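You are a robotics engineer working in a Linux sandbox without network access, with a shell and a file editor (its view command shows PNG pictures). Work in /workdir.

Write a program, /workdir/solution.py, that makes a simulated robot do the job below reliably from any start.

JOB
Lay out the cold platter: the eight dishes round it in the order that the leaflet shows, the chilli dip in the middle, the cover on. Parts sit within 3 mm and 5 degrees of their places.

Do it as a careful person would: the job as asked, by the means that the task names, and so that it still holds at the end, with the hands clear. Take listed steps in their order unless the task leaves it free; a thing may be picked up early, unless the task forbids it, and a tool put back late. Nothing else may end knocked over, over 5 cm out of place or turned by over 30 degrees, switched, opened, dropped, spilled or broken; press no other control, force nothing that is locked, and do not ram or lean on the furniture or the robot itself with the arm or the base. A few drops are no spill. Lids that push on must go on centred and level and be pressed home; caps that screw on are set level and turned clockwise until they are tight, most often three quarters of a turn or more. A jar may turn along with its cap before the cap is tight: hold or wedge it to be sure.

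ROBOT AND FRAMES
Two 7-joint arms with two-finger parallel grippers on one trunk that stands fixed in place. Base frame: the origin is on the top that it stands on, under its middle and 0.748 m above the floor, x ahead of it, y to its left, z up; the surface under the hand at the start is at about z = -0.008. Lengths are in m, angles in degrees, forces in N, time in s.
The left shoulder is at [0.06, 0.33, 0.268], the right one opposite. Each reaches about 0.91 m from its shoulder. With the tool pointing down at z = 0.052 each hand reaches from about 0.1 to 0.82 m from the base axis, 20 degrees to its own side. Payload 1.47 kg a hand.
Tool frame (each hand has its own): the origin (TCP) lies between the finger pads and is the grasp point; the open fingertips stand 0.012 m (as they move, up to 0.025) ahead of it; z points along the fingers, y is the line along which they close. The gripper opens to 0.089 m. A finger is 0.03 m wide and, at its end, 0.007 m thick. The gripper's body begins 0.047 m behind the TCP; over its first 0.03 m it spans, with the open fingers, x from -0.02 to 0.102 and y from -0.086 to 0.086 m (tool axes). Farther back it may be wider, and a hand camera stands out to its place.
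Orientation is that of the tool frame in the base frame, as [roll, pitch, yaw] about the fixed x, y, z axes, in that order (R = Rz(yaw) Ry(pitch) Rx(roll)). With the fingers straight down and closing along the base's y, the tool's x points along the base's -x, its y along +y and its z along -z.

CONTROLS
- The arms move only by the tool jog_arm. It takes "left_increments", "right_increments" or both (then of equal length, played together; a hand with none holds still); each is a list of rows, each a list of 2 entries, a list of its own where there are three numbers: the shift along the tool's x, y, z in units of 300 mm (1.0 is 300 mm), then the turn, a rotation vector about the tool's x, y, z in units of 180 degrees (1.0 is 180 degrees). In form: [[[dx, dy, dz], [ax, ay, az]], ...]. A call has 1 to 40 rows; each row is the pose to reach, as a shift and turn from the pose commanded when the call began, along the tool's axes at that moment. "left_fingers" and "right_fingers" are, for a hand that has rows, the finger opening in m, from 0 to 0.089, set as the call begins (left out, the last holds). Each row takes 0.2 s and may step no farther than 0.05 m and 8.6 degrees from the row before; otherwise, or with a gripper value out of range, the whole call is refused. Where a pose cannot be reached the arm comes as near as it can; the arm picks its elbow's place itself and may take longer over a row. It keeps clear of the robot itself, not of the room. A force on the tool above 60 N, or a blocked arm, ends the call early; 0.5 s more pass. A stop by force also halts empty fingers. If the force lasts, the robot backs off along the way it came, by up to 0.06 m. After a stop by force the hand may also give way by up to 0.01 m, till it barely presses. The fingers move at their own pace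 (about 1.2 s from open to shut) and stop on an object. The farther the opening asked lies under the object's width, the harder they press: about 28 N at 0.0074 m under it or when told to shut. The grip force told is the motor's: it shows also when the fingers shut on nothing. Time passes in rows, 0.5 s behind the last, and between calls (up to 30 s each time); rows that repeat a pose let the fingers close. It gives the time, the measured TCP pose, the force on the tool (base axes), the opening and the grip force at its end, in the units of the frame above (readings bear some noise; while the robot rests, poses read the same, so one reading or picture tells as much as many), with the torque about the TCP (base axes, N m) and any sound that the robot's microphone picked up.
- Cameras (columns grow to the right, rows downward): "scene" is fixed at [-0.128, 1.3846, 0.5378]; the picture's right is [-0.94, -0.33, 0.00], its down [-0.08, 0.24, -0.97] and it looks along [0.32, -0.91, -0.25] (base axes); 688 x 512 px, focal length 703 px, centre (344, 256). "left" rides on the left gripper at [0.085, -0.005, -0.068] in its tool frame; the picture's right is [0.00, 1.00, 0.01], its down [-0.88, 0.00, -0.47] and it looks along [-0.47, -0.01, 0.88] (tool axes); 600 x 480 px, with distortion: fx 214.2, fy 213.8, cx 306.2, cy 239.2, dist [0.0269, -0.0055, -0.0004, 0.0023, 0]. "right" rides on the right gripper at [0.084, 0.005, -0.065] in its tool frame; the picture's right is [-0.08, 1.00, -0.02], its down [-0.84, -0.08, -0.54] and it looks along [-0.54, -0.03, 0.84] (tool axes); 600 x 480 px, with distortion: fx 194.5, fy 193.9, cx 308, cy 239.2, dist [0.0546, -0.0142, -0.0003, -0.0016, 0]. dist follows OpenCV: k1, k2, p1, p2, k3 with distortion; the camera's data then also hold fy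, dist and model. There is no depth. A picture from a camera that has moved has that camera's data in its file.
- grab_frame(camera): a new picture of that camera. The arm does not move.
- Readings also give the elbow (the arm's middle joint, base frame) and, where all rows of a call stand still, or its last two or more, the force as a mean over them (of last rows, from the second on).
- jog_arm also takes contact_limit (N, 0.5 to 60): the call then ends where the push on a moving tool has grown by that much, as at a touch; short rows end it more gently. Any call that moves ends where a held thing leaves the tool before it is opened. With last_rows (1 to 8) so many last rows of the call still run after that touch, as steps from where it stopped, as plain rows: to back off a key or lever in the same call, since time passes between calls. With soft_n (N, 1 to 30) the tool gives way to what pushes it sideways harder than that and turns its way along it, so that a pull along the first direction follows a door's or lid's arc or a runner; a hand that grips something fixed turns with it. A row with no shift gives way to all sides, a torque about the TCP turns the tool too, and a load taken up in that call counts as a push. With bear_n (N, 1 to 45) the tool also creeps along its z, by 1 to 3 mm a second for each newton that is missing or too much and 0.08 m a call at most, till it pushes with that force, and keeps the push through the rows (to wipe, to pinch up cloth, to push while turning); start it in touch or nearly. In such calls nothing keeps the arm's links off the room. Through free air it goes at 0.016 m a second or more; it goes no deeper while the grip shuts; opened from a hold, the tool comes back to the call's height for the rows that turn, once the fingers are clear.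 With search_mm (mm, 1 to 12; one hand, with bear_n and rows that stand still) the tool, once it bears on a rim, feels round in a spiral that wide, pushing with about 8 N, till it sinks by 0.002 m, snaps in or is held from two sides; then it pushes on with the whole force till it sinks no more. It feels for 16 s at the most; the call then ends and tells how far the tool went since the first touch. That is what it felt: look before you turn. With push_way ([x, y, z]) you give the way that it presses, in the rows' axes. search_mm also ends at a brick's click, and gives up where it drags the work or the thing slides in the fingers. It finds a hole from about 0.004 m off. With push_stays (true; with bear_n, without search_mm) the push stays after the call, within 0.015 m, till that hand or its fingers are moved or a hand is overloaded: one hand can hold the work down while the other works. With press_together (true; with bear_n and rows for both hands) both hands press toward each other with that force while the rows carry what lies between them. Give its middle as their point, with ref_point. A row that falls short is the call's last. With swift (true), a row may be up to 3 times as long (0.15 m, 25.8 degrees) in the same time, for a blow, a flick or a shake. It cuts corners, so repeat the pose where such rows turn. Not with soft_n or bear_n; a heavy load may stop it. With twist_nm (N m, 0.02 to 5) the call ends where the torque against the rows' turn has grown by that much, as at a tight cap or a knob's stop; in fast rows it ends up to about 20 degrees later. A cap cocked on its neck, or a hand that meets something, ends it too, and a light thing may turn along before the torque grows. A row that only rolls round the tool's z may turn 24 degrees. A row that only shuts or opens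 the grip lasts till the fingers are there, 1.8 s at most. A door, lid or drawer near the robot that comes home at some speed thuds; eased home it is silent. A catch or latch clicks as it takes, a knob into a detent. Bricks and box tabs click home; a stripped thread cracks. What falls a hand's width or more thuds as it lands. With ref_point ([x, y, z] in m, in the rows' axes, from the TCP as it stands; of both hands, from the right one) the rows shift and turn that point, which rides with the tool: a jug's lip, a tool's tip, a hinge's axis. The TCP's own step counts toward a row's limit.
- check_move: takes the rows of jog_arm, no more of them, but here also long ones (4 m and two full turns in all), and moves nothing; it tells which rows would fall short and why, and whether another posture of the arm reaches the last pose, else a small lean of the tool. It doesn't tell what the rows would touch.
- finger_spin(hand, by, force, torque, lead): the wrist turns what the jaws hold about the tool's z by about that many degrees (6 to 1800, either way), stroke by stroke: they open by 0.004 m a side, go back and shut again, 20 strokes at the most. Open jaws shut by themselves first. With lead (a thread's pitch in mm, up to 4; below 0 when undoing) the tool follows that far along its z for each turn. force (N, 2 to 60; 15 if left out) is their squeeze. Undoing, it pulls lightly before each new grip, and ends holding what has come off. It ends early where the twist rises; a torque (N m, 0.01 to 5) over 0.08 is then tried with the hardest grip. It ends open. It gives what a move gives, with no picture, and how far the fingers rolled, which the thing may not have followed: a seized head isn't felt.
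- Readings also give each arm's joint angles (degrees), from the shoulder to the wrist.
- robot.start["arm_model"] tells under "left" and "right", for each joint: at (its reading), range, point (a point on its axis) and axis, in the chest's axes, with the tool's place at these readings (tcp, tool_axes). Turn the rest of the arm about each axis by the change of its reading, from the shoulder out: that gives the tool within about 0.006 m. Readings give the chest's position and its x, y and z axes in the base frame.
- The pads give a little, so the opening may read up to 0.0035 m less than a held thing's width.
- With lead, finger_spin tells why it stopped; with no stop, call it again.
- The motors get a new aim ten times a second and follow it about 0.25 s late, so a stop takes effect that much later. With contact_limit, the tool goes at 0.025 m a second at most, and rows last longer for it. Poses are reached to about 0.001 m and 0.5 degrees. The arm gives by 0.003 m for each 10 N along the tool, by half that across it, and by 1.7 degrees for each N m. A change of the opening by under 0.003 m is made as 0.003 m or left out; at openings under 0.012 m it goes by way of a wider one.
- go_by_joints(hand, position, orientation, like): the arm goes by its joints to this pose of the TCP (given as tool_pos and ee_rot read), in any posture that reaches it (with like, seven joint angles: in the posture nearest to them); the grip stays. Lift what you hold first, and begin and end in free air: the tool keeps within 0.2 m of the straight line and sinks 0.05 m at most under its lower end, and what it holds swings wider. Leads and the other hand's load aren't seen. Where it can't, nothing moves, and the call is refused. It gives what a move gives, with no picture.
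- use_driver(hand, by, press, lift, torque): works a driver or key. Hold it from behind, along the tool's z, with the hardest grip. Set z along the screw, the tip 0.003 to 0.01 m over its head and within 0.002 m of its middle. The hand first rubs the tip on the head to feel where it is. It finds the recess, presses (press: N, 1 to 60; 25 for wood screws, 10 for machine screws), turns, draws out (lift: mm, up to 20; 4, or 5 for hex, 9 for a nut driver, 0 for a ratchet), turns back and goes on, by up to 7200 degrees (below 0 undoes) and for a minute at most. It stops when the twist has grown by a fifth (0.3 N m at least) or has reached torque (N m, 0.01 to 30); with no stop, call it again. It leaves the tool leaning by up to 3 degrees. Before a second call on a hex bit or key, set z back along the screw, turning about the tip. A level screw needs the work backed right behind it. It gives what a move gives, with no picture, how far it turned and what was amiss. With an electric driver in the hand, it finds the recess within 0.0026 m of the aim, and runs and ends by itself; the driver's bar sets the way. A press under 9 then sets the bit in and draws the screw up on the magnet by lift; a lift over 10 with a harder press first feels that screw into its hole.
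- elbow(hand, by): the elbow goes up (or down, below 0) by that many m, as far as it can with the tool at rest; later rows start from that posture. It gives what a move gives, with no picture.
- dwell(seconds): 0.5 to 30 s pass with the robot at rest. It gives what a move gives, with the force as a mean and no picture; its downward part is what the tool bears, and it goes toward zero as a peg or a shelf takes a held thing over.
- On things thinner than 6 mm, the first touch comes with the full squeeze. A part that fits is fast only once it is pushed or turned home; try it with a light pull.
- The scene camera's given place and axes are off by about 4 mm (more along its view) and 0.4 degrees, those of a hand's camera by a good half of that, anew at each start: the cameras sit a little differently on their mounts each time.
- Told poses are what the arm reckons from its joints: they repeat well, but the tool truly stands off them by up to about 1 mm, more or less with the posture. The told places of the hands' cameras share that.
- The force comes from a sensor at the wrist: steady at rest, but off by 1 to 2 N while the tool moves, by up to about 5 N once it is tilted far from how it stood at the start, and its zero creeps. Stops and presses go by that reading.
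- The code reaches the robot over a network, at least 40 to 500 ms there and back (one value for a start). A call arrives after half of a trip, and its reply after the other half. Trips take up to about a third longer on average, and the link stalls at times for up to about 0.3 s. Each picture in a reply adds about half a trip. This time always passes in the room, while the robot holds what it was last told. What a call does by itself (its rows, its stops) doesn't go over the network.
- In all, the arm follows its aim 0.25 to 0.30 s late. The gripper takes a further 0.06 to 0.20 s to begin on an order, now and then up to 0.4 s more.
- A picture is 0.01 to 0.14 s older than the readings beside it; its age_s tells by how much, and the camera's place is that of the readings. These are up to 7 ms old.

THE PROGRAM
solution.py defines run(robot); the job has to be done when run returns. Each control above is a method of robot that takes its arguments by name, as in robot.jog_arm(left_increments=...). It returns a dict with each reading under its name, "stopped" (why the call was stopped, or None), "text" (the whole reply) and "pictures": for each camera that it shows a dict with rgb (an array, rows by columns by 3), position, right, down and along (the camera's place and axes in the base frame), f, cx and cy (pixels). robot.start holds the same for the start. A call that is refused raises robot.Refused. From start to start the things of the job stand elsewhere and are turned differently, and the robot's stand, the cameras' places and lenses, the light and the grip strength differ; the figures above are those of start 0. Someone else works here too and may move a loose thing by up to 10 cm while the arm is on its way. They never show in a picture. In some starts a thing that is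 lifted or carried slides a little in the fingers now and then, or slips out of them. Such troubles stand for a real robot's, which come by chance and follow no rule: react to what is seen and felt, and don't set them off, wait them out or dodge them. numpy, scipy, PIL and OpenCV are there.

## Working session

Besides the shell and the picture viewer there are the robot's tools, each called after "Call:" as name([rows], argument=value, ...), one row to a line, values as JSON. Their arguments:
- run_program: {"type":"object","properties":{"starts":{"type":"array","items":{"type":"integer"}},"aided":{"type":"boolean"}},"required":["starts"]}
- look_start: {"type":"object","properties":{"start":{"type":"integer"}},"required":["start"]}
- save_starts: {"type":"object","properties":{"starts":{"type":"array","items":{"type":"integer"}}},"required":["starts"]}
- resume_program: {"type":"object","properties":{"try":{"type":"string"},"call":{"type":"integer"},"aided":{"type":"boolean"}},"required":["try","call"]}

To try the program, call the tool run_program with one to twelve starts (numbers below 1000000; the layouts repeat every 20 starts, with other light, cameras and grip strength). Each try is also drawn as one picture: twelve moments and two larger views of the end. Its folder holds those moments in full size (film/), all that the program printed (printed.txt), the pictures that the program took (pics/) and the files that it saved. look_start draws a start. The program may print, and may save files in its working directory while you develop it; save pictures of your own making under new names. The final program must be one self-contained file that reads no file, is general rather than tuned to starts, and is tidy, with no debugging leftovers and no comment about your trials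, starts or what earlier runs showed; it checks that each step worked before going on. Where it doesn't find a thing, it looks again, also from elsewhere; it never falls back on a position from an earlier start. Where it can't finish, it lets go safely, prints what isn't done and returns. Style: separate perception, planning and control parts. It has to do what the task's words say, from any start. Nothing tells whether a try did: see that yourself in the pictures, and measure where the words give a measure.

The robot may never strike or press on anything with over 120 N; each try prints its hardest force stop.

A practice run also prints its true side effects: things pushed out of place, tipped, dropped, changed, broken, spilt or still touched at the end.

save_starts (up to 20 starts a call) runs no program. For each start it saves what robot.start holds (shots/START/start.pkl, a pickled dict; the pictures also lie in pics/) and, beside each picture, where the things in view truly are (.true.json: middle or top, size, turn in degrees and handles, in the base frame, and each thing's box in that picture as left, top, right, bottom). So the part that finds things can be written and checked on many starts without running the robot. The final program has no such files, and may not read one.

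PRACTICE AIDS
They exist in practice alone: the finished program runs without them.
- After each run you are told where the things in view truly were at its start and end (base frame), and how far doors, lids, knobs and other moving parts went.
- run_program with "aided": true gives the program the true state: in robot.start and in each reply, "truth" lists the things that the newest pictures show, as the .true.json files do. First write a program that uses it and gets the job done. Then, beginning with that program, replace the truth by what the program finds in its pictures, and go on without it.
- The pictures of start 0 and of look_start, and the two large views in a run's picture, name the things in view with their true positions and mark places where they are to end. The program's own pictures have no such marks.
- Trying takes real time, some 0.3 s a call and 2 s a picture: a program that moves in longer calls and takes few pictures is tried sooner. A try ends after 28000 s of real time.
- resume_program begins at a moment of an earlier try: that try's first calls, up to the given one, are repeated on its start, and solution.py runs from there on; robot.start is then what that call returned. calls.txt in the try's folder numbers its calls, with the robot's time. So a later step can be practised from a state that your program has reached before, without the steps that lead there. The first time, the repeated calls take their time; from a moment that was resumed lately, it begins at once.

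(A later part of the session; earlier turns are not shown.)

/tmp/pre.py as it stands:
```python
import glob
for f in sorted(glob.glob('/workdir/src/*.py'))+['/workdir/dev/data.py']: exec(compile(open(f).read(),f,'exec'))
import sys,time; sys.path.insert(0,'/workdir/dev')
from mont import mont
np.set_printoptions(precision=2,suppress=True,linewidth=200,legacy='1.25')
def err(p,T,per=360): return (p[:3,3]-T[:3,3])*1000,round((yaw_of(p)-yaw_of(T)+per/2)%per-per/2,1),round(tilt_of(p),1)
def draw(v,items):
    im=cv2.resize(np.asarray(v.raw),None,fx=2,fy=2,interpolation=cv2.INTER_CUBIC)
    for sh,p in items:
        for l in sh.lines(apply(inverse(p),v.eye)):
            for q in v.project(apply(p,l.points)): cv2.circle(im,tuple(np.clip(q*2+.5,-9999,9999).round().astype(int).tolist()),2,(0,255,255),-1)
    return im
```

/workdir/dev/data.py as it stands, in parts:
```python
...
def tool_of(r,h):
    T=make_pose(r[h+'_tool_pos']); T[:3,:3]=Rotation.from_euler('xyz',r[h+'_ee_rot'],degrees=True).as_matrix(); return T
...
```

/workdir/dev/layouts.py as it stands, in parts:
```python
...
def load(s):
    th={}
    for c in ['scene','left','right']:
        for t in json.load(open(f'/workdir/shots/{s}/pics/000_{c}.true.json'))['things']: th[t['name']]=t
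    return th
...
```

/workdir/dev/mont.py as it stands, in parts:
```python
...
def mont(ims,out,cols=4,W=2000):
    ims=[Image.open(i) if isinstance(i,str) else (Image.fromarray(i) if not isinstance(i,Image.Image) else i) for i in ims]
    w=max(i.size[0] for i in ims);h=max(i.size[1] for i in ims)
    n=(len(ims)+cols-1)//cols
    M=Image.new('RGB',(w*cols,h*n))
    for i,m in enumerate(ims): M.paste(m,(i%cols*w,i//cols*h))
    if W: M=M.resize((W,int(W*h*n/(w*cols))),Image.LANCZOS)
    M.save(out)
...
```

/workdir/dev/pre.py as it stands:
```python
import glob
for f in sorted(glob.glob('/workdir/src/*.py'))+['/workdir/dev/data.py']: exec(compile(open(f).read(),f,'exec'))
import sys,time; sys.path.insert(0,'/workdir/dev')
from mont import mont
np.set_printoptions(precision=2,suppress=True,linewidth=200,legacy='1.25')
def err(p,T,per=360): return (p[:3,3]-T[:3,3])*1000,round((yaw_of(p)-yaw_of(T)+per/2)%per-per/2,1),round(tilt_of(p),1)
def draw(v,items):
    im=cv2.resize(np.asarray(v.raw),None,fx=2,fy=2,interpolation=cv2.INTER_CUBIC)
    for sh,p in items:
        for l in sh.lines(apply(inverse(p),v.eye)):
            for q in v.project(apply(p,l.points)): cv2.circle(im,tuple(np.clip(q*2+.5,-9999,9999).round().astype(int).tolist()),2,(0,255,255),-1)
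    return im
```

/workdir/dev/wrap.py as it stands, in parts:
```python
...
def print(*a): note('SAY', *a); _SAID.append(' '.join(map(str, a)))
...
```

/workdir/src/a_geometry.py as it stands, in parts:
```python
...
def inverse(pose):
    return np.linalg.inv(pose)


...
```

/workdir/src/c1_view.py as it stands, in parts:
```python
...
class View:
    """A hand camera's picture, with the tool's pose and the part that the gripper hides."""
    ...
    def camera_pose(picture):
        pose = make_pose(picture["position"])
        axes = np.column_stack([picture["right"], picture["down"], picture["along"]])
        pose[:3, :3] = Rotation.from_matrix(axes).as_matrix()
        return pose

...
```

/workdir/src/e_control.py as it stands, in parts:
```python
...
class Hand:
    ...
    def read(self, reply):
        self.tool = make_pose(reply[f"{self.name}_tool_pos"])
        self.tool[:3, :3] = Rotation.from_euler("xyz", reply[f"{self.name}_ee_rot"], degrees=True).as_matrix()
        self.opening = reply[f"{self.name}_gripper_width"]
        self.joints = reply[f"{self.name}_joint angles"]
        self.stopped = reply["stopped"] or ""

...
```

```bash
cd /workdir && ls runs/009_start104; cut -c1-220 runs/009_start104/trace.txt | head -90; cat dev/data.py dev/mont.py
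```

```text
calls.txt
film
film.png
log.pkl
pics
printed.txt
solution.py
trace.txt
[   2.5 #4] find_leaflet [] -> Fit(0.43,0.80,<[ 583.4 -359.3   -2. ] y-104.0 t0.0>) 0.9s
[   2.5 #4] find_bare_platter [] -> Fit(0.74,1.00,<[369.8 -92.2   8.9] y-9.1 t0.9>) 2.2s
[  11.2 #6] swing left [-77. -22.  -2. 135.  -1.  67.   1.]
[  18.0 #8] swing right [ 40. -35.   2. 144.   1.  70. 109.]
[  20.0 #10] find_bare_platter [] -> Fit(0.72,0.75,<[371.2 -90.8   2.1] y-9.1 t0.1>) 0.6s
[  23.2 #12] find_bare_platter [] -> Fit(0.73,0.91,<[373.4 -88.4   4.4] y-9.0 t0.3>) 0.6s
[  25.4 #14] find_bare_platter [] -> Fit(0.76,0.92,<[371.5 -92.7   4. ] y-9.0 t0.2>) 0.6s
[  28.7 #16] find_bare_platter [] -> Fit(0.73,0.73,<[371.2 -90.2   1.9] y-9.0 t0.1>) 0.6s
[  33.5 #18] find_bare_platter [] -> Fit(0.75,0.91,<[370.2 -90.6   4.8] y-9.0 t0.3>) 0.6s
[  35.5 #20] find_bare_platter [] -> Fit(0.71,0.76,<[370.7 -90.6   1.1] y-9.0 t0.6>) 0.6s
[  35.5 #20] calibrate [] -> [<[ 0.2 -0.1 -1.6] y0.0 t0.1>, <[371.1 -90.5  -2.2] y-9.0 t0.0>, 1.0351, 0.8375] 0.1s
[  43.0 #24] feel True [ 0.5  0.7 25.9] [ 60.   8. -22. 145.   7.  28. -95.]
[  44.0 #26] touch_hub [] -> -0.0023 0.1s
[  44.0 #26] calibrate [] -> [<[ 0.2 -0.1 -1.5] y0.0 t0.1>, <[371.1 -90.5  -2.3] y-9.0 t0.0>, 1.0351, 0.8375] 0.1s
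[  44.0 #26] find_leaflet [] -> Fit(0.43,0.80,<[ 582.2 -358.9   -1.4] y-104.0 t0.0>) 0.8s
[  48.4 #28] find_leaflet [] -> Fit(0.20,0.76,<[ 543.5 -555.6   -8.7] y-100.0 t0.0>) 0.9s
[  52.2 #30] swing right [ -24.  -35.   -2.  144.   -1.   71. -109.]
[  53.8 #32] find_leaflet [] -> Fit(0.20,0.64,<[ 544.  -556.4   -3.6] y-100.0 t0.0>) 1.0s
[  61.6 #34] find_leaflet [] -> Fit(0.41,0.70,<[ 581.2 -358.3   -1.6] y-104.0 t0.0>) 0.9s
[  65.5 #36] swing right [ -3. -35.   1. 144.   1.  70. 110.]
[  66.7 #38] find_leaflet [] -> Fit(0.42,0.78,<[ 582.2 -358.2   -2.9] y-104.0 t0.0>) 0.9s
[  66.7 #38] find_leaflet [] -> Fit(0.22,0.80,<[ 632.8 -176.    -1.9] y-108.0 t0.0>) 1.0s
[  76.5 #40] find_leaflet [] -> Fit(0.43,0.93,<[ 581.2 -358.3   -1. ] y-104.0 t0.0>) 1.0s
[  80.0 #42] find_leaflet [] -> Fit(0.20,0.76,<[ 543.8 -555.7   -9.5] y-100.0 t0.0>) 0.9s
[  83.8 #44] swing right [ -24.  -35.   -2.  145.   -1.   70. -109.]
[  85.4 #46] find_leaflet [] -> Fit(0.20,0.64,<[ 542.  -555.1   -6.2] y-100.0 t0.0>) 0.9s
[  93.2 #48] find_leaflet [] -> Fit(0.40,0.70,<[ 581.5 -358.4   -1.8] y-104.0 t0.0>) 1.0s
[  97.1 #50] swing right [ -3. -35.   1. 145.   0.  70. 110.]
[  98.3 #52] find_leaflet [] -> Fit(0.41,0.77,<[ 581.9 -358.5   -2.6] y-104.0 t0.0>) 0.9s
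[ 103.6 #54] swing right [-78. -22.  -2. 135.  -1.  67.   1.]
[ 106.6 #55] swing left [ 39. -35.   1. 145.   0.  70. 110.]
[ 108.0 #57] find_leaflet [] -> Fit(0.14,0.95,<[390.7 245.7  -7.4] y8.0 t0.0>) 1.0s
[ 112.4 #58] swing left [-78. -22.  -2. 135.  -1.  67.   1.]
[ 115.3 #59] swing right [ -35.  -35.   -3.  145.   -2.   70. -108.]
[ 116.7 #61] find_leaflet [] -> Fit(0.14,0.83,<[ 745.6 -724.4   -6.7] y-44.0 t0.0>) 0.9s
[ 120.9 #62] swing right [-77. -22.  -2. 135.  -1.  67.   1.]
[ 123.8 #63] swing left [-20. -35.   1. 145.   0.  70. 110.]
[ 125.2 #65] find_leaflet [] -> Fit(0.15,0.99,<[383.4 276.9  -4.2] y-104.0 t0.0>) 0.8s
[ 129.2 #66] swing left [-77. -22.  -3. 135.  -1.  67.   1.]
[ 132.1 #67] swing right [  -5.  -35.   -0.  144.   -0.   71. -110.]
[ 134.3 #69] find_leaflet [] -> Fit(0.38,0.70,<[ 583.7 -358.6    0.6] y-104.0 t0.0>) 1.1s
[ 137.9 #71] find_leaflet [] -> Fit(0.20,0.75,<[ 552.3 -554.6   -5.8] y-96.0 t0.0>) 0.9s
[ 140.3 #73] find_leaflet [] -> Fit(0.22,0.66,<[ 536.2 -554.9   -5.6] y-104.0 t0.0>) 1.0s
[ 148.2 #75] find_leaflet [] -> Fit(0.40,0.70,<[ 582.4 -358.5   -3.1] y-104.0 t0.0>) 0.9s
[ 150.4 #77] find_leaflet [] -> Fit(0.41,0.79,<[ 582.3 -358.6   -3.1] y-104.0 t0.0>) 0.9s
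[ 159.2 #79] find_leaflet [] -> Fit(0.38,0.80,<[ 582.2 -360.5   -3.1] y-104.0 t0.0>) 0.9s
[ 163.7 #81] find_leaflet [] -> Fit(0.21,0.73,<[ 543.9 -555.8   -9.5] y-100.0 t0.0>) 1.0s
[ 166.2 #83] find_leaflet [] -> Fit(0.20,0.62,<[ 542.4 -553.9   -1.5] y-100.0 t0.0>) 1.0s
[ 174.0 #85] find_leaflet [] -> Fit(0.40,0.71,<[ 582.6 -358.5   -2.6] y-104.0 t0.0>) 0.9s
[ 177.9 #87] swing right [ -4. -35.   1. 145.   1.  70. 109.]
[ 179.1 #89] find_leaflet [] -> Fit(0.42,0.78,<[ 582.4 -358.5   -2.9] y-104.0 t0.0>) 0.9s
[ 184.2 #91] swing right [-78. -22.  -2. 135.  -1.  67.   1.]
[ 187.1 #92] swing left [ -1. -35.   1. 144.   1.  71. 109.]
[ 189.4 #94] find_leaflet [] -> Fit(0.14,0.93,<[425.8 354.7  -2.5] y36.0 t0.0>) 0.9s
[ 195.7 #96] swing left [-77. -22.  -2. 135.  -1.  67.   1.]
[ 198.6 #97] swing right [ -52.  -35.   -2.  145.   -2.   70. -108.]
[ 200.8 #99] find_leaflet [] -> Fit(0.13,0.65,<[  348.  -1284.4    -6.2] y148.0 t0.0>) 0.7s
[ 203.6 #100] STOP stopped in row 8 (right hand): the force on the tool passed its limit at 83 N (the readings are from after the stop); the commanded pose is now the me
[ 203.6 #101] find_leaflet [] -> Fit(0.14,0.95,<[ 514.9 -856.7   -6.7] y-128.0 t0.0>) 0.9s
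[ 209.4 #103] find_leaflet [] -> Fit(0.19,0.67,<[411.3 209.3  -1.4] y64.0 t0.0>) 0.9s
[ 213.5 #104] swing right [-77. -22.  -2. 135.  -1.  67.   1.]
[ 216.4 #105] swing left [  13.  -35.   -1.  144.   -0.   70. -110.]
[ 217.8 #107] find_leaflet [] -> Fit(0.13,0.83,<[382.3 147.5  -6.9] y-76.0 t0.0>) 1.1s
[ 222.2 #108] swing left [-78. -22.  -2. 135.  -1.  67.   1.]
[ 225.9 #109] swing right [-11. -35.   1. 144.   1.  71. 109.]
[ 227.3 #111] find_leaflet [] -> Fit(0.40,0.97,<[ 582.9 -358.6   -3.1] y-104.0 t0.0>) 0.8s
[ 234.9 #113] find_leaflet [] -> Fit(0.19,0.73,<[ 545.1 -550.7   -6.4] y-96.0 t0.0>) 1.0s
[ 238.9 #115] swing right [ -25.  -35.   -1.  144.   -1.   71. -110.]
[ 240.5 #117] find_leaflet [] -> Fit(0.21,0.64,<[ 544.2 -557.    -4.1] y-100.0 t0.0>) 0.9s
[ 248.4 #119] find_leaflet [] -> Fit(0.41,0.70,<[ 582.1 -358.6   -2.9] y-104.0 t0.0>) 0.9s
[ 252.2 #121] swing right [ -3. -35.   1. 144.   1.  70. 110.]
[ 253.4 #123] find_leaflet [] -> Fit(0.41,0.78,<[ 582.7 -358.5   -3.2] y-104.0 t0.0>) 0.9s
[ 258.5 #125] swing right [-78. -22.  -2. 135.  -1.  67.   1.]
[ 261.4 #126] swing left [ -44.  -35.   -2.  145.   -1.   70. -109.]
[ 262.8 #128] find_leaflet [] -> Fit(0.12,0.80,<[-164.7  614.2   -5.1] y120.0 t0.0>) 0.9s
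[ 267.1 #129] swing left [-77. -22.  -3. 135.  -1.  67.   1.]
[ 270.1 #130] swing right [ 10. -35.   2. 144.   1.  71. 109.]
[ 272.4 #132] find_leaflet [] -> Fit(0.29,0.39,<[ 580.5 -359.3    1.4] y-104.0 t0.0>) 0.9s
[ 275.8 #134] find_leaflet [] -> Fit(0.12,0.98,<[356.9 250.   -4.4] y72.0 t0.0>) 1.0s
[ 282.1 #136] swing right [-78. -22.  -2. 135.  -1.  67.   0.]
[ 285.0 #137] swing left [ -15.  -35.   -1.  145.   -1.   70. -109.]
[ 287.2 #139] find_leaflet [] -> Fit(0.15,0.52,<[406.8 348.   -6.6] y36.0 t0.0>) 0.9s
[ 293.3 #141] swing left [-78. -22.  -2. 135.  -1.  67.   1.]
[ 296.2 #142] swing right [-54. -35.   2. 145.   1.  70. 109.]
[ 298.1 #144] find_leaflet [] -> Fit(0.40,0.92,<[ 583.2 -358.7   -3.6] y-104.0 t0.0>) 0.8s
[ 306.8 #146] find_leaflet [] -> Fit(0.20,0.73,<[ 548.1 -551.3   -1.7] y-96.0 t0.0>) 0.9s
[ 309.2 #148] find_leaflet [] -> Fit(0.21,0.64,<[ 542.3 -555.    -6.1] y-100.0 t0.0>) 0.9s
[ 317.0 #150] find_leaflet [] -> Fit(0.41,0.70,<[ 582.3 -358.4   -2.6] y-104.0 t0.0>) 0.9s
[ 319.2 #152] find_leaflet [] -> Fit(0.41,0.78,<[ 582.2 -358.4   -2.9] y-104.0 t0.0>) 0.9s
[ 322.6 #154] find_leaflet [] -> Fit(0.34,0.92,<[ 583.  -359.    -1.9] y-104.0 t0.0>) 0.7s
import pickle,glob
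def things(r): return {x['name']:x for x in r['truth']}
def truth_pose(t): return level_pose([t['centre'][0],t['centre'][1],(t['centre'][2]+sum(t['foot_top_z']))/3-t['size'][2]/2],t['yaw'])
def tool_of(r,h):
    T=make_pose(r[h+'_tool_pos']); T[:3,:3]=Rotation.from_euler('xyz',r[h+'_ee_rot'],degrees=True).as_matrix(); return T
class Run:
    def __init__(s,d):
        s.log=pickle.load(open(d+'/log.pkl','rb')); st=s.log[0][1]; s.name=d.split('_')[-1]
        s.mount={h:inverse(tool_of(st,h))@View.camera_pose(st['pictures'][h]) for h in ('left','right')}
        s.corr={h:np.eye(4) for h in s.mount}
        T=things(st); s.scale=(T['lacquer platter']['size'][0]/.225+T['platter cover']['size'][0]/.2202)/2
        t=T['lacquer platter']; s.table=(t['centre'][2]+sum(t['foot_top_z']))/3-.01*s.scale
        try: s.corr,s.scale,s.table=pickle.load(open(d+'/cal.pkl','rb'))
        except FileNotFoundError: pass
    def views(s,tag,hand=None):
        out=[]
        for t,r in s.log:
            if t==tag:
                h,p=list(r['pictures'].items())[0]
                if hand in (None,h):
                    v=View(p,s.mount[h],r[h+'_gripper_width'],s.corr[h]); v.truth=things(r); v.hand=h; v.raw=p['rgb']; out.append(v)
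        return out
RUNS=sorted(glob.glob('/workdir/runs/005_*'))
import sys
from PIL import Image
def mont(ims,out,cols=4,W=2000):
    ims=[Image.open(i) if isinstance(i,str) else (Image.fromarray(i) if not isinstance(i,Image.Image) else i) for i in ims]
    w=max(i.size[0] for i in ims);h=max(i.size[1] for i in ims)
    n=(len(ims)+cols-1)//cols
    M=Image.new('RGB',(w*cols,h*n))
    for i,m in enumerate(ims): M.paste(m,(i%cols*w,i//cols*h))
    if W: M=M.resize((W,int(W*h*n/(w*cols))),Image.LANCZOS)
    M.save(out)
if __name__=='__main__':
    mont(sys.argv[4:],sys.argv[1],int(sys.argv[2]),int(sys.argv[3]))
```

```bash
cd /workdir && for s in 100 101 102 103 105; do echo == $s; grep -E "find_leaflet|name_foods|read_order|calibrate" runs/009_start$s/trace.txt | head -16 | cut -c1-130; done
```

```text
== 100
[   2.8 #4] find_leaflet [] -> Fit(0.43,0.99,<[ 522.5 -558.7   -2.6] y-100.0 t0.0>) 0.9s
[  37.8 #22] calibrate [] -> [<[-2.1 -0.3 -0. ] y-0.0 t0.0>, <[ 315.3 -246.6   -5.1] y0.3 t0.0>, 1.0244, 0.8160] 0.1s
[  46.4 #28] calibrate [] -> [<[-2.  -2.5  3.2] y-0.0 t0.0>, <[ 315.3 -246.6   -9.1] y0.3 t0.0>, 1.0244, 0.8087] 0.1s
[  46.4 #28] find_leaflet [] -> Fit(0.43,1.00,<[ 522.2 -560.4   -6.6] y-100.0 t0.0>) 0.9s
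[  55.7 #30] find_leaflet [] -> Fit(0.44,0.77,<[ 516.6 -556.9  -10.2] y-96.0 t0.0>) 0.9s
[  55.7 #30] name_foods mean 0.072 margin 0.058 [0 1 2 3 4 5 6 7] [[0.33000001311302185, 0.17000000178813934, 0.10000000149011612]
[  55.7 #30] read_order [leaflet:<[ 516.6 -556.9  -10.2] y-96.0 t0.0> true[0.52, -0.56, 0.124] -99.0 t0] -> [roast pork, cucumber,
[  58.2 #32] find_leaflet [] -> Fit(0.44,0.64,<[ 515.9 -556.8   -9.6] y-96.0 t0.0>) 0.9s
[  58.2 #32] name_foods mean 0.059 margin 0.082 [0 1 2 3 4 5 6 7] [[0.3799999952316284, 0.20000000298023224, 0.12999999523162842],
[  58.2 #32] read_order [leaflet:<[ 515.9 -556.8   -9.6] y-96.0 t0.0> true[0.52, -0.56, 0.124] -99.0 t0] -> [roast pork, cucumber,
[  95.5 #49] calibrate [] -> [<[ 0.3 -0.6 -1.6] y0.0 t0.4>, <[ 314.8 -246.7   -9.1] y0.2 t0.0>, 1.0244, 0.6582] 0.1s
[ 110.5 #57] name_foods mean 0.012 margin 0.059 [0 5 7 6 3 2 4 1] [[0.7699999809265137, 0.25999999046325684, 0.18000000715255737],
== 101
[   3.5 #4] find_leaflet [] -> Fit(0.51,0.97,<[ 588.  -313.2   -8.6] y-92.0 t0.0>) 0.9s
[  42.7 #20] calibrate [] -> [<[-0.  -0.1 -7.9] y0.2 t0.1>, <[346.5 -17.9  -3.5] y-16.5 t0.0>, 0.9620, 0.7952] 0.1s
[  63.4 #32] calibrate [] -> [<[-0.  -2.2 -4.9] y0.2 t0.1>, <[346.5 -17.9  -7.1] y-16.5 t0.0>, 0.9620, 0.8078] 0.1s
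[  63.4 #32] find_leaflet [] -> Fit(0.52,0.98,<[ 583.6 -312.    -6.3] y-92.0 t0.0>) 0.8s
[  68.5 #34] find_leaflet [] -> Fit(0.20,0.58,<[ 591.8 -510.6  -11.8] y-84.0 t0.0>) 0.8s
[  74.9 #38] find_leaflet [] -> Fit(0.17,0.57,<[ 587.5 -510.6  -10.8] y-84.0 t0.0>) 1.0s
[  83.4 #40] find_leaflet [] -> Fit(0.51,0.77,<[ 584.3 -312.5   -8. ] y-92.0 t0.0>) 1.0s
[  83.4 #40] name_foods mean 0.137 margin 0.070 [0 1 2 3 4 5 6 7] [[0.36000001430511475, 0.1899999976158142, 0.03999999910593033],
[  83.4 #40] read_order [leaflet:<[ 584.3 -312.5   -8. ] y-92.0 t0.0> true[0.583, -0.313, 0.126] -92.0 t0] -> [roast pork, cucumbe
[  86.3 #42] find_leaflet [] -> Fit(0.51,0.88,<[ 584.2 -312.4   -8. ] y-92.0 t0.0>) 0.9s
[  86.3 #42] name_foods mean 0.108 margin 0.055 [0 1 2 3 4 5 6 7] [[0.4300000071525574, 0.23999999463558197, 0.09000000357627869],
[  86.3 #42] read_order [leaflet:<[ 584.2 -312.4   -8. ] y-92.0 t0.0> true[0.583, -0.313, 0.126] -92.0 t0] -> [roast pork, cucumbe
[ 125.5 #58] calibrate [] -> [<[ 1.6 -2.2  4.3] y-0.0 t0.0>, <[291.  -32.2  -7.1] y-16.5 t0.0>, 0.9620, 0.7312] 0.1s
[ 138.7 #64] name_foods mean 0.017 margin 0.092 [1 0 4 6 3 7 5 2] [[0.25, 0.5199999809265137, 0.07999999821186066], [0.76999998092
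== 102
[   2.8 #4] find_leaflet [] -> Fit(0.39,0.84,<[ 650.  -394.7    0.5] y-88.0 t0.0>) 0.9s
[  41.1 #19] calibrate [] -> [<[ 3.4 -0.1 -1.2] y0.0 t0.4>, <[ 343.9 -104.4   -1.8] y17.2 t0.0>, 0.9385, 0.8795] 0.1s
[  56.2 #27] calibrate [] -> [<[ 3.3 -1.   0.1] y0.0 t0.4>, <[ 343.9 -104.4   -3.4] y17.2 t0.0>, 0.9385, 0.8830] 0.1s
[  56.2 #27] find_leaflet [] -> Fit(0.39,0.84,<[ 650.6 -391.5    1.7] y-88.0 t0.0>) 0.9s
[  61.8 #29] find_leaflet [] -> Fit(0.14,0.70,<[ 668.  -594.1   -6.1] y-84.0 t0.0>) 1.0s
[  69.5 #33] find_leaflet [] -> Fit(0.22,0.41,<[ 666.2 -594.8   -4.6] y-84.0 t0.0>) 0.9s
[  78.2 #35] find_leaflet [] -> Fit(0.40,0.73,<[ 653.5 -394.4   -4.3] y-88.0 t0.0>) 0.9s
[  81.5 #37] find_leaflet [] -> Fit(0.39,0.87,<[ 654.5 -394.8   -5.3] y-88.0 t0.0>) 1.0s
[  81.5 #37] find_leaflet [] -> Fit(0.31,0.68,<[ 670.6 -213.2   -0.4] y-100.0 t0.0>) 0.9s
[  92.0 #39] find_leaflet [] -> Fit(0.35,0.86,<[ 652.8 -395.3   -3.9] y-88.0 t0.0>) 0.8s
[  95.2 #41] find_leaflet [] -> Fit(0.33,0.76,<[ 653.  -395.3   -4.4] y-88.0 t0.0>) 0.9s
[ 103.9 #43] find_leaflet [] -> Fit(0.56,0.25,<[ 658.2 -393.5   -5.3] y-88.0 t0.0>) 0.9s
[ 108.2 #45] find_leaflet [] -> Fit(0.39,0.87,<[ 654.4 -394.6   -5.1] y-88.0 t0.0>) 1.0s
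[ 118.4 #47] find_leaflet [] -> Fit(0.37,0.97,<[ 650.8 -392.1    3. ] y-88.0 t0.0>) 0.9s
[ 125.2 #50] find_leaflet [] -> Fit(0.14,0.70,<[ 668.1 -594.2   -6.1] y-84.0 t0.0>) 1.0s
[ 128.7 #52] find_leaflet [] -> Fit(0.20,0.43,<[ 666.3 -595.2   -5.9] y-84.0 t0.0>) 0.9s
== 103
[   2.6 #4] find_leaflet [] -> Fit(0.46,0.98,<[ 580.7 -361.9   -6.9] y-88.0 t0.0>) 0.9s
[  39.9 #21] calibrate [] -> [<[ 0.7  0.  -1.7] y0.1 t0.2>, <[271.4 -61.6  -4.5] y-1.3 t0.0>, 0.9949, 0.8192] 0.1s
[  49.2 #27] calibrate [] -> [<[ 0.7 -0.7 -0.5] y0.1 t0.2>, <[271.4 -61.6  -6. ] y-1.3 t0.0>, 0.9949, 0.8299] 0.1s
[  49.2 #27] find_leaflet [] -> Fit(0.46,0.98,<[ 580.6 -359.5   -8.4] y-88.0 t0.0>) 0.8s
[  54.2 #29] find_leaflet [] -> Fit(0.20,0.58,<[ 603.  -556.7  -12. ] y-80.0 t0.0>) 0.8s
[  60.2 #33] find_leaflet [] -> Fit(0.17,0.57,<[ 618.5 -516.1   -4.8] y-60.0 t0.0>) 0.9s
[  68.1 #35] find_leaflet [] -> Fit(0.48,0.76,<[ 581.1 -359.4   -8.3] y-88.0 t0.0>) 0.9s
[  68.1 #35] name_foods mean 0.056 margin 0.079 [0 1 2 3 4 5 6 7] [[0.3799999952316284, 0.20000000298023224, 0.12999999523162842],
[  68.1 #35] read_order [leaflet:<[ 581.1 -359.4   -8.3] y-88.0 t0.0> true[0.579, -0.36, 0.127] -88.0 t0] -> [roast pork, cucumber
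[  70.6 #37] find_leaflet [] -> Fit(0.47,0.89,<[ 580.8 -359.2   -7.3] y-88.0 t0.0>) 0.9s
[  70.6 #37] name_foods mean 0.059 margin 0.057 [0 1 2 3 4 5 6 7] [[0.36000001430511475, 0.1899999976158142, 0.11999999731779099],
[  70.6 #37] read_order [leaflet:<[ 580.8 -359.2   -7.3] y-88.0 t0.0> true[0.579, -0.36, 0.127] -88.0 t0] -> [roast pork, cucumber
[ 107.4 #53] calibrate [] -> [<[ 1.8 -2.   1.3] y0.4 t0.1>, <[270.9 -62.7  -6. ] y-1.3 t0.0>, 0.9949, 0.7794] 0.1s
[ 119.5 #59] name_foods mean 0.011 margin 0.073 [6 1 4 7 5 3 2 0] [[0.5400000214576721, 0.3499999940395355, 0.20000000298023224], 
== 105
[   2.8 #4] find_leaflet [] -> Fit(0.51,0.73,<[ 528.6 -331.3   -7.5] y-96.0 t0.0>) 0.9s
[  45.6 #22] calibrate [] -> [<[-1.1 -0.2 -5. ] y0.1 t0.2>, <[244.9 -80.   -4.6] y-21.1 t0.0>, 0.9502, 0.8625] 0.1s
[  55.8 #28] calibrate [] -> [<[-1.3 -1.5 -3. ] y0.1 t0.2>, <[244.9 -80.   -6.9] y-21.1 t0.0>, 0.9502, 0.8802] 0.1s
[  55.8 #28] find_leaflet [] -> Fit(0.51,0.73,<[ 526.8 -332.3   -4.8] y-96.0 t0.0>) 0.9s
[  61.4 #30] find_leaflet [] -> Fit(0.22,0.57,<[ 520.4 -532.1  -12.5] y-88.0 t0.0>) 1.0s
[  64.4 #32] find_leaflet [] -> Fit(0.22,0.58,<[ 518.4 -532.7   -8.9] y-88.0 t0.0>) 1.0s
[  74.0 #36] find_leaflet [] -> Fit(0.49,0.76,<[ 526.7 -333.    -7.9] y-96.0 t0.0>) 0.9s
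[  74.0 #36] name_foods mean 0.077 margin 0.078 [0 1 2 3 4 5 6 7] [[0.36000001430511475, 0.20000000298023224, 0.11999999731779099]
[  74.0 #36] read_order [leaflet:<[ 526.7 -333.    -7.9] y-96.0 t0.0> true[0.525, -0.333, 0.126] -96.0 t0] -> [roast pork, cucumbe
[  76.9 #38] find_leaflet [] -> Fit(0.49,0.85,<[ 527.3 -333.2   -8.3] y-96.0 t0.0>) 0.9s
[  76.9 #38] name_foods mean 0.073 margin 0.059 [0 1 2 3 4 5 6 7] [[0.3499999940395355, 0.1899999976158142, 0.11999999731779099], 
[  76.9 #38] read_order [leaflet:<[ 527.3 -333.2   -8.3] y-96.0 t0.0> true[0.525, -0.333, 0.126] -96.0 t0] -> [roast pork, cucumbe
[ 116.3 #54] calibrate [] -> [<[ 0.3 -3.8 -3.3] y-0.2 t0.4>, <[245.6 -81.3  -6.9] y-21.0 t0.0>, 0.9502, 0.8075] 0.1s
[ 130.1 #60] name_foods mean 0.016 margin 0.075 [6 4 3 7 5 1 0 2] [[0.5699999928474426, 0.3499999940395355, 0.20999999344348907], 
```

```bash
cd /workdir && cat > dev/data2.py <<'EOF'
class Log:
    def __init__(s,d):
        if isinstance(d,int): d=sorted(glob.glob(f'/workdir/runs/*_start{d}'))[-1]
        s.dir=d; s.name=d.split('/')[-1]
        s.log=pickle.load(open(d+'/log.pkl','rb')); st=s.log[0][2]
        s.mount={h:inverse(tool_of(st,h))@View.camera_pose(st['pictures'][h]) for h in ('left','right')}
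        s.corr={h:np.eye(4) for h in s.mount}
        s.truths=[]; T={}
        for n,k,r in s.log:
            T=dict(T); T.update({t['name']:t for t in r.get('truth') or []}); s.truths.append(T)
        s.scale=1; s.table=-.006
        if T:
            s.scale=(T['lacquer platter']['size'][0]/.225+T['platter cover']['size'][0]/.2202)/2
            t=T['lacquer platter']; s.table=(t['centre'][2]+sum(t['foot_top_z']))/3-.01*s.scale
        s.frames=[i for i,(n,k,r) in enumerate(s.log) if n=='grab_frame']
        try: s.corr,s.scale,s.table=pickle.load(open(d+'/cal.pkl','rb'))
        except FileNotFoundError: pass
    def true(s,i,name):
        for n,t in s.truths[i].items():
            if name in n and not (name=='platter' and n!='lacquer platter'): return t
    def view(s,i,corr=True):
        r=s.log[i][2]; h,p=list(r['pictures'].items())[0]; p=dict(p); p['rgb']=cv2.imdecode(p['rgb'],1)
        v=View(p,s.mount[h],r[h+'_gripper_width'],s.corr[h] if corr else np.eye(4)); v.hand=h; v.raw=p['rgb']; v.i=i; v.truth=s.truths[i]; return v
    def brief(s,a,b):
        for i in range(a,b):
            n,k,r=s.log[i]
            h=k.get('hand') or k.get('camera') or ('left' if 'left_increments' in k else 'right')
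            if 'refused' in r: print(i,n,'refused',r['refused']); continue
            if h+'_tool_pos' not in r: print(i,n,r['text'][:150]); continue
            print(i,n,h,len(k.get(h+'_increments',[])),r[h+'_tool_pos'],r[h+'_ee_rot'],r[h+'_gripper_width'],r[h+'_wrist_force'],np.round(r[h+'_joint angles']),(r['stopped'] or '')[:80])
EOF
sed -i "s#\['/workdir/dev/data.py'\]#['/workdir/dev/data.py','/workdir/dev/data2.py']#" dev/pre.py
cat > /tmp/t1.py <<'EOF'
exec(open('/workdir/dev/pre.py').read())
L=Log(104); L.brief(96,104)
print(L.log[100][2]['text'])
print([ (t['name'],t['centre'],t['size']) for t in L.truths[-1].values() if 'dish' not in t['name']])
mont([L.view(i).raw for i in (99,101,28,32,34,38)],'/tmp/m.png',3,1800)
EOF
python3 /tmp/t1.py
```

```text
96 go_by_joints left 0 [0.1218, 0.6847, 0.2499] [-180.0, 0.0, 79.9] 0.0888 [0.1, -0.8, -0.2] [-77. -22.  -2. 135.  -1.  67.   1.] 
97 go_by_joints right 0 [0.2323, -0.5757, 0.2502] [179.9, 0.3, 55.0] 0.0884 [0.0, -0.2, -0.1] [ -52.  -35.   -2.  145.   -2.   70. -108.] 
98 jog_arm right 7 [0.1842, -0.7638, 0.3237] [-179.7, -0.1, 47.3] 0.0884 [-0.1, 0.2, -0.4] [ -56.   -6.  -17.  107.   -2.   79. -120.] 
99 grab_frame taken
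100 jog_arm right 10 [0.3865, -0.71, 0.3258] [174.3, -0.6, 67.5] 0.0888 [-4.7, 2.3, 1.4] [ -44.    0.   -7.  102.    3.   73. -119.] stopped in row 8 (right hand): the force on the tool passed its limit at 83 N (t
101 grab_frame taken
102 jog_arm right 21 [0.3119, -0.0609, 0.3332] [178.1, 1.1, -76.3] 0.0888 [0.1, -0.1, -0.1] [-48. -61.  53. 115.  47. 108.  77.] 
103 grab_frame taken
clock: 203.6
left_tool_pos: [0.1215, 0.6847, 0.2499]
left_ee_rot: [-180.0, 0.0, 80.0]
left_wrist_force: [0.5, -0.4, -0.4]
left_ft_torque: [0.07, 0.07, 0.02]
left_gripper_width: 0.0888
left_grip_force: 0.1
left_joint angles: [-77.4, -22.1, -2.4, 135.1, -1.0, 67.0, 0.8]
left_elbow: [0.0441, 0.27, 0.5588]
right_tool_pos: [0.3865, -0.71, 0.3258]
right_ee_rot: [174.3, -0.6, 67.5]
right_wrist_force: [-4.7, 2.3, 1.4]
right_ft_torque: [-0.14, -0.5, 0.13]
right_gripper_width: 0.0888
right_grip_force: 0.3
right_joint angles: [-43.6, 0.2, -7.2, 101.9, 3.4, 73.3, -119.2]
right_elbow: [0.0942, -0.371, 0.5611]
right joints allow a turn about the tool's z of: [290.0, -50.0]
chest position: [0.0001, 0.0, 0.2681]
chest axes: [[1.0, 0.0006, 0.0001], [-0.0006, 1.0, -0.0001], [-0.0001, 0.0001, 1.0]]
stops so far: 1, the hardest at 83 N
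stopped in row 8 (right hand): the force on the tool passed its limit at 83 N (the readings are from after the stop); the commanded pose is now the measured one
[('lacquer platter', [0.371, -0.09, 0.009], [0.232, 0.232, 0.021]), ('chilli dip pot', [0.417, 0.235, 0.021], [0.059, 0.059, 0.037]), ('platter cover', [0.27, -0.428, 0.036], [0.227, 0.227, 0.076]), ('brown tray', [0.411, 0.249, 0.004], [0.292, 0.259, 0.012]), ('cold platter leaflet', [0.581, -0.357, 0.131], [0.42, 0.193, 0.265]), ('black tray', [0.111, -0.144, -0.305], [0.318, 0.283, 0.023]), ('jug', [0.935, -0.284, 0.172], [0.143, 0.093, 0.107])]Traceback (most recent call last):
  File "/tmp/t1.py", line 5, in <module>
    mont([L.view(i).raw for i in (99,101,28,32,34,38)],'/tmp/m.png',3,1800)
          ~~~~~~^^^
  File "/workdir/dev/data2.py", line 23, in view
    v=View(p,s.mount[h],r[h+'_gripper_width'],s.corr[h] if corr else np.eye(4)); v.hand=h; v.raw=p['rgb']; v.i=i; v.truth=s.truths[i]; return v
                        ~^^^^^^^^^^^^^^^^^^^^
KeyError: 'right_gripper_width'
```

View /tmp/m.png

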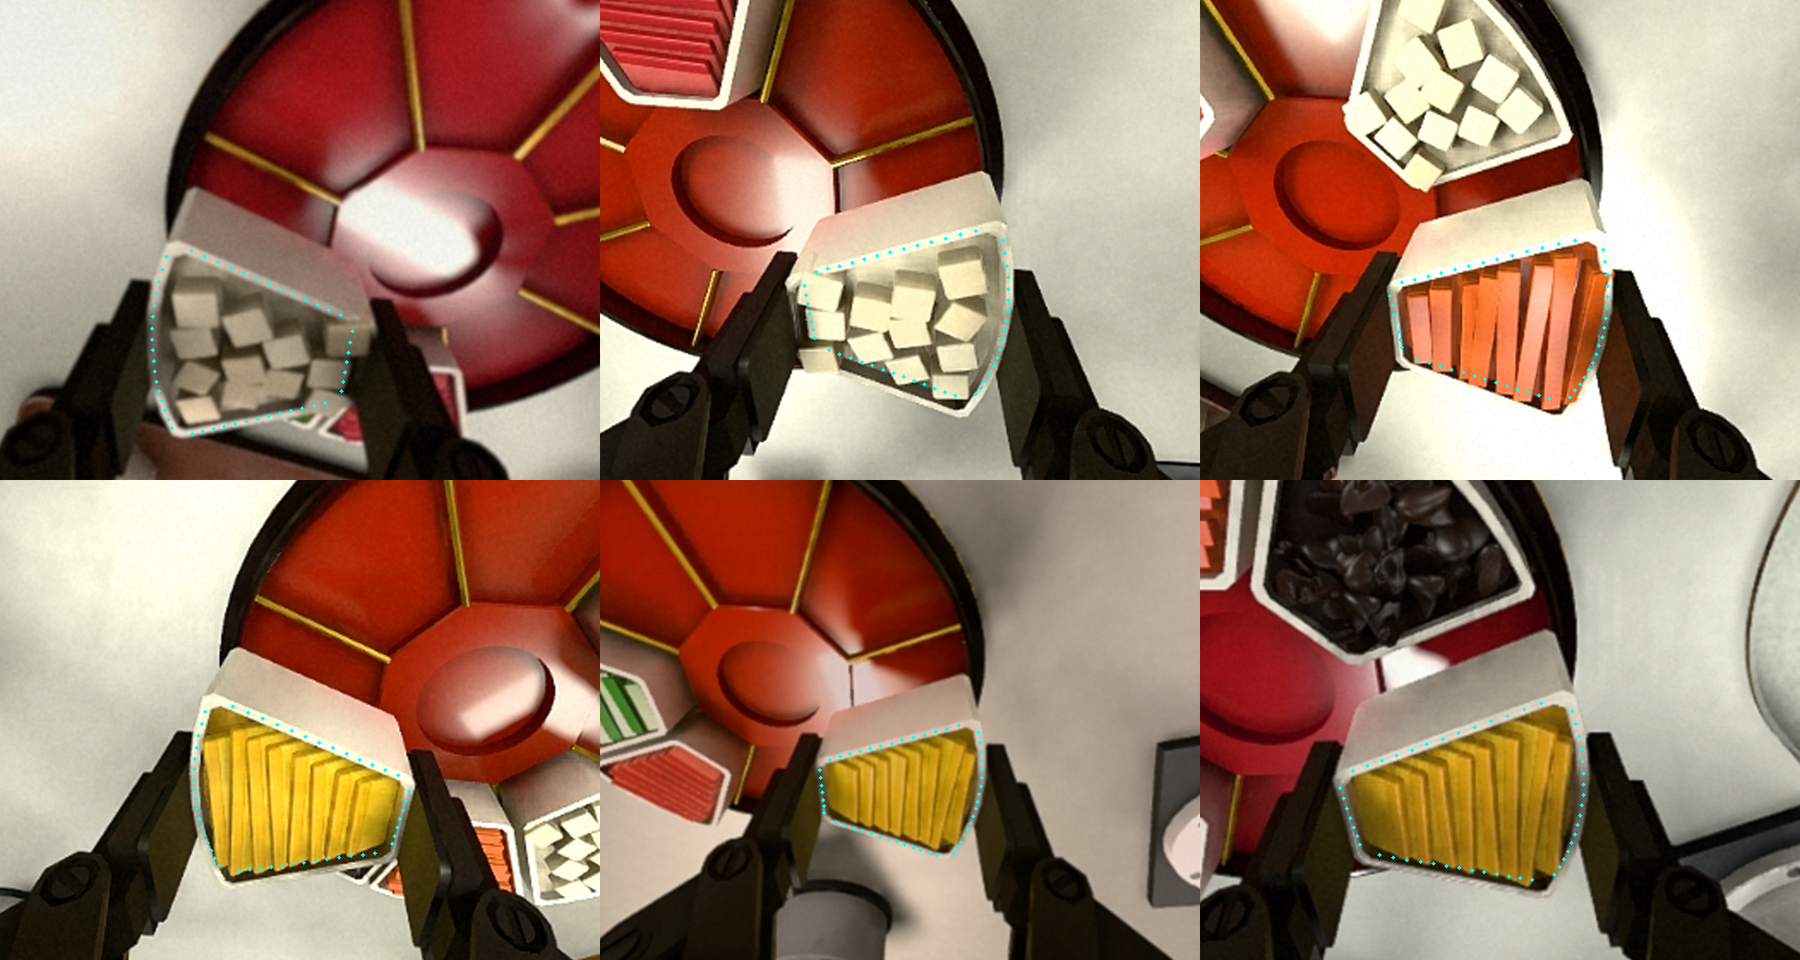

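```bash
cd /workdir && python3 - <<'EOF'
s=open('dev/data2.py').read()
s=s.replace("r[h+'_gripper_width'],s.corr","next(q[2][h+'_gripper_width'] for q in s.log[i::-1] if h+'_gripper_width' in q[2]),s.corr")
open('dev/data2.py','w').write(s)
EOF
sed -i 's/^mont.*/mont([L.view(i).raw for i in (99,101,28,32,34)]+[cv2.imdecode(L.log[0][2]["pictures"]["scene"]["rgb"],1)],"\/tmp\/m.png",3,1800)/' /tmp/t1.py; python3 /tmp/t1.py >/dev/null
```

```text
(no output)
```

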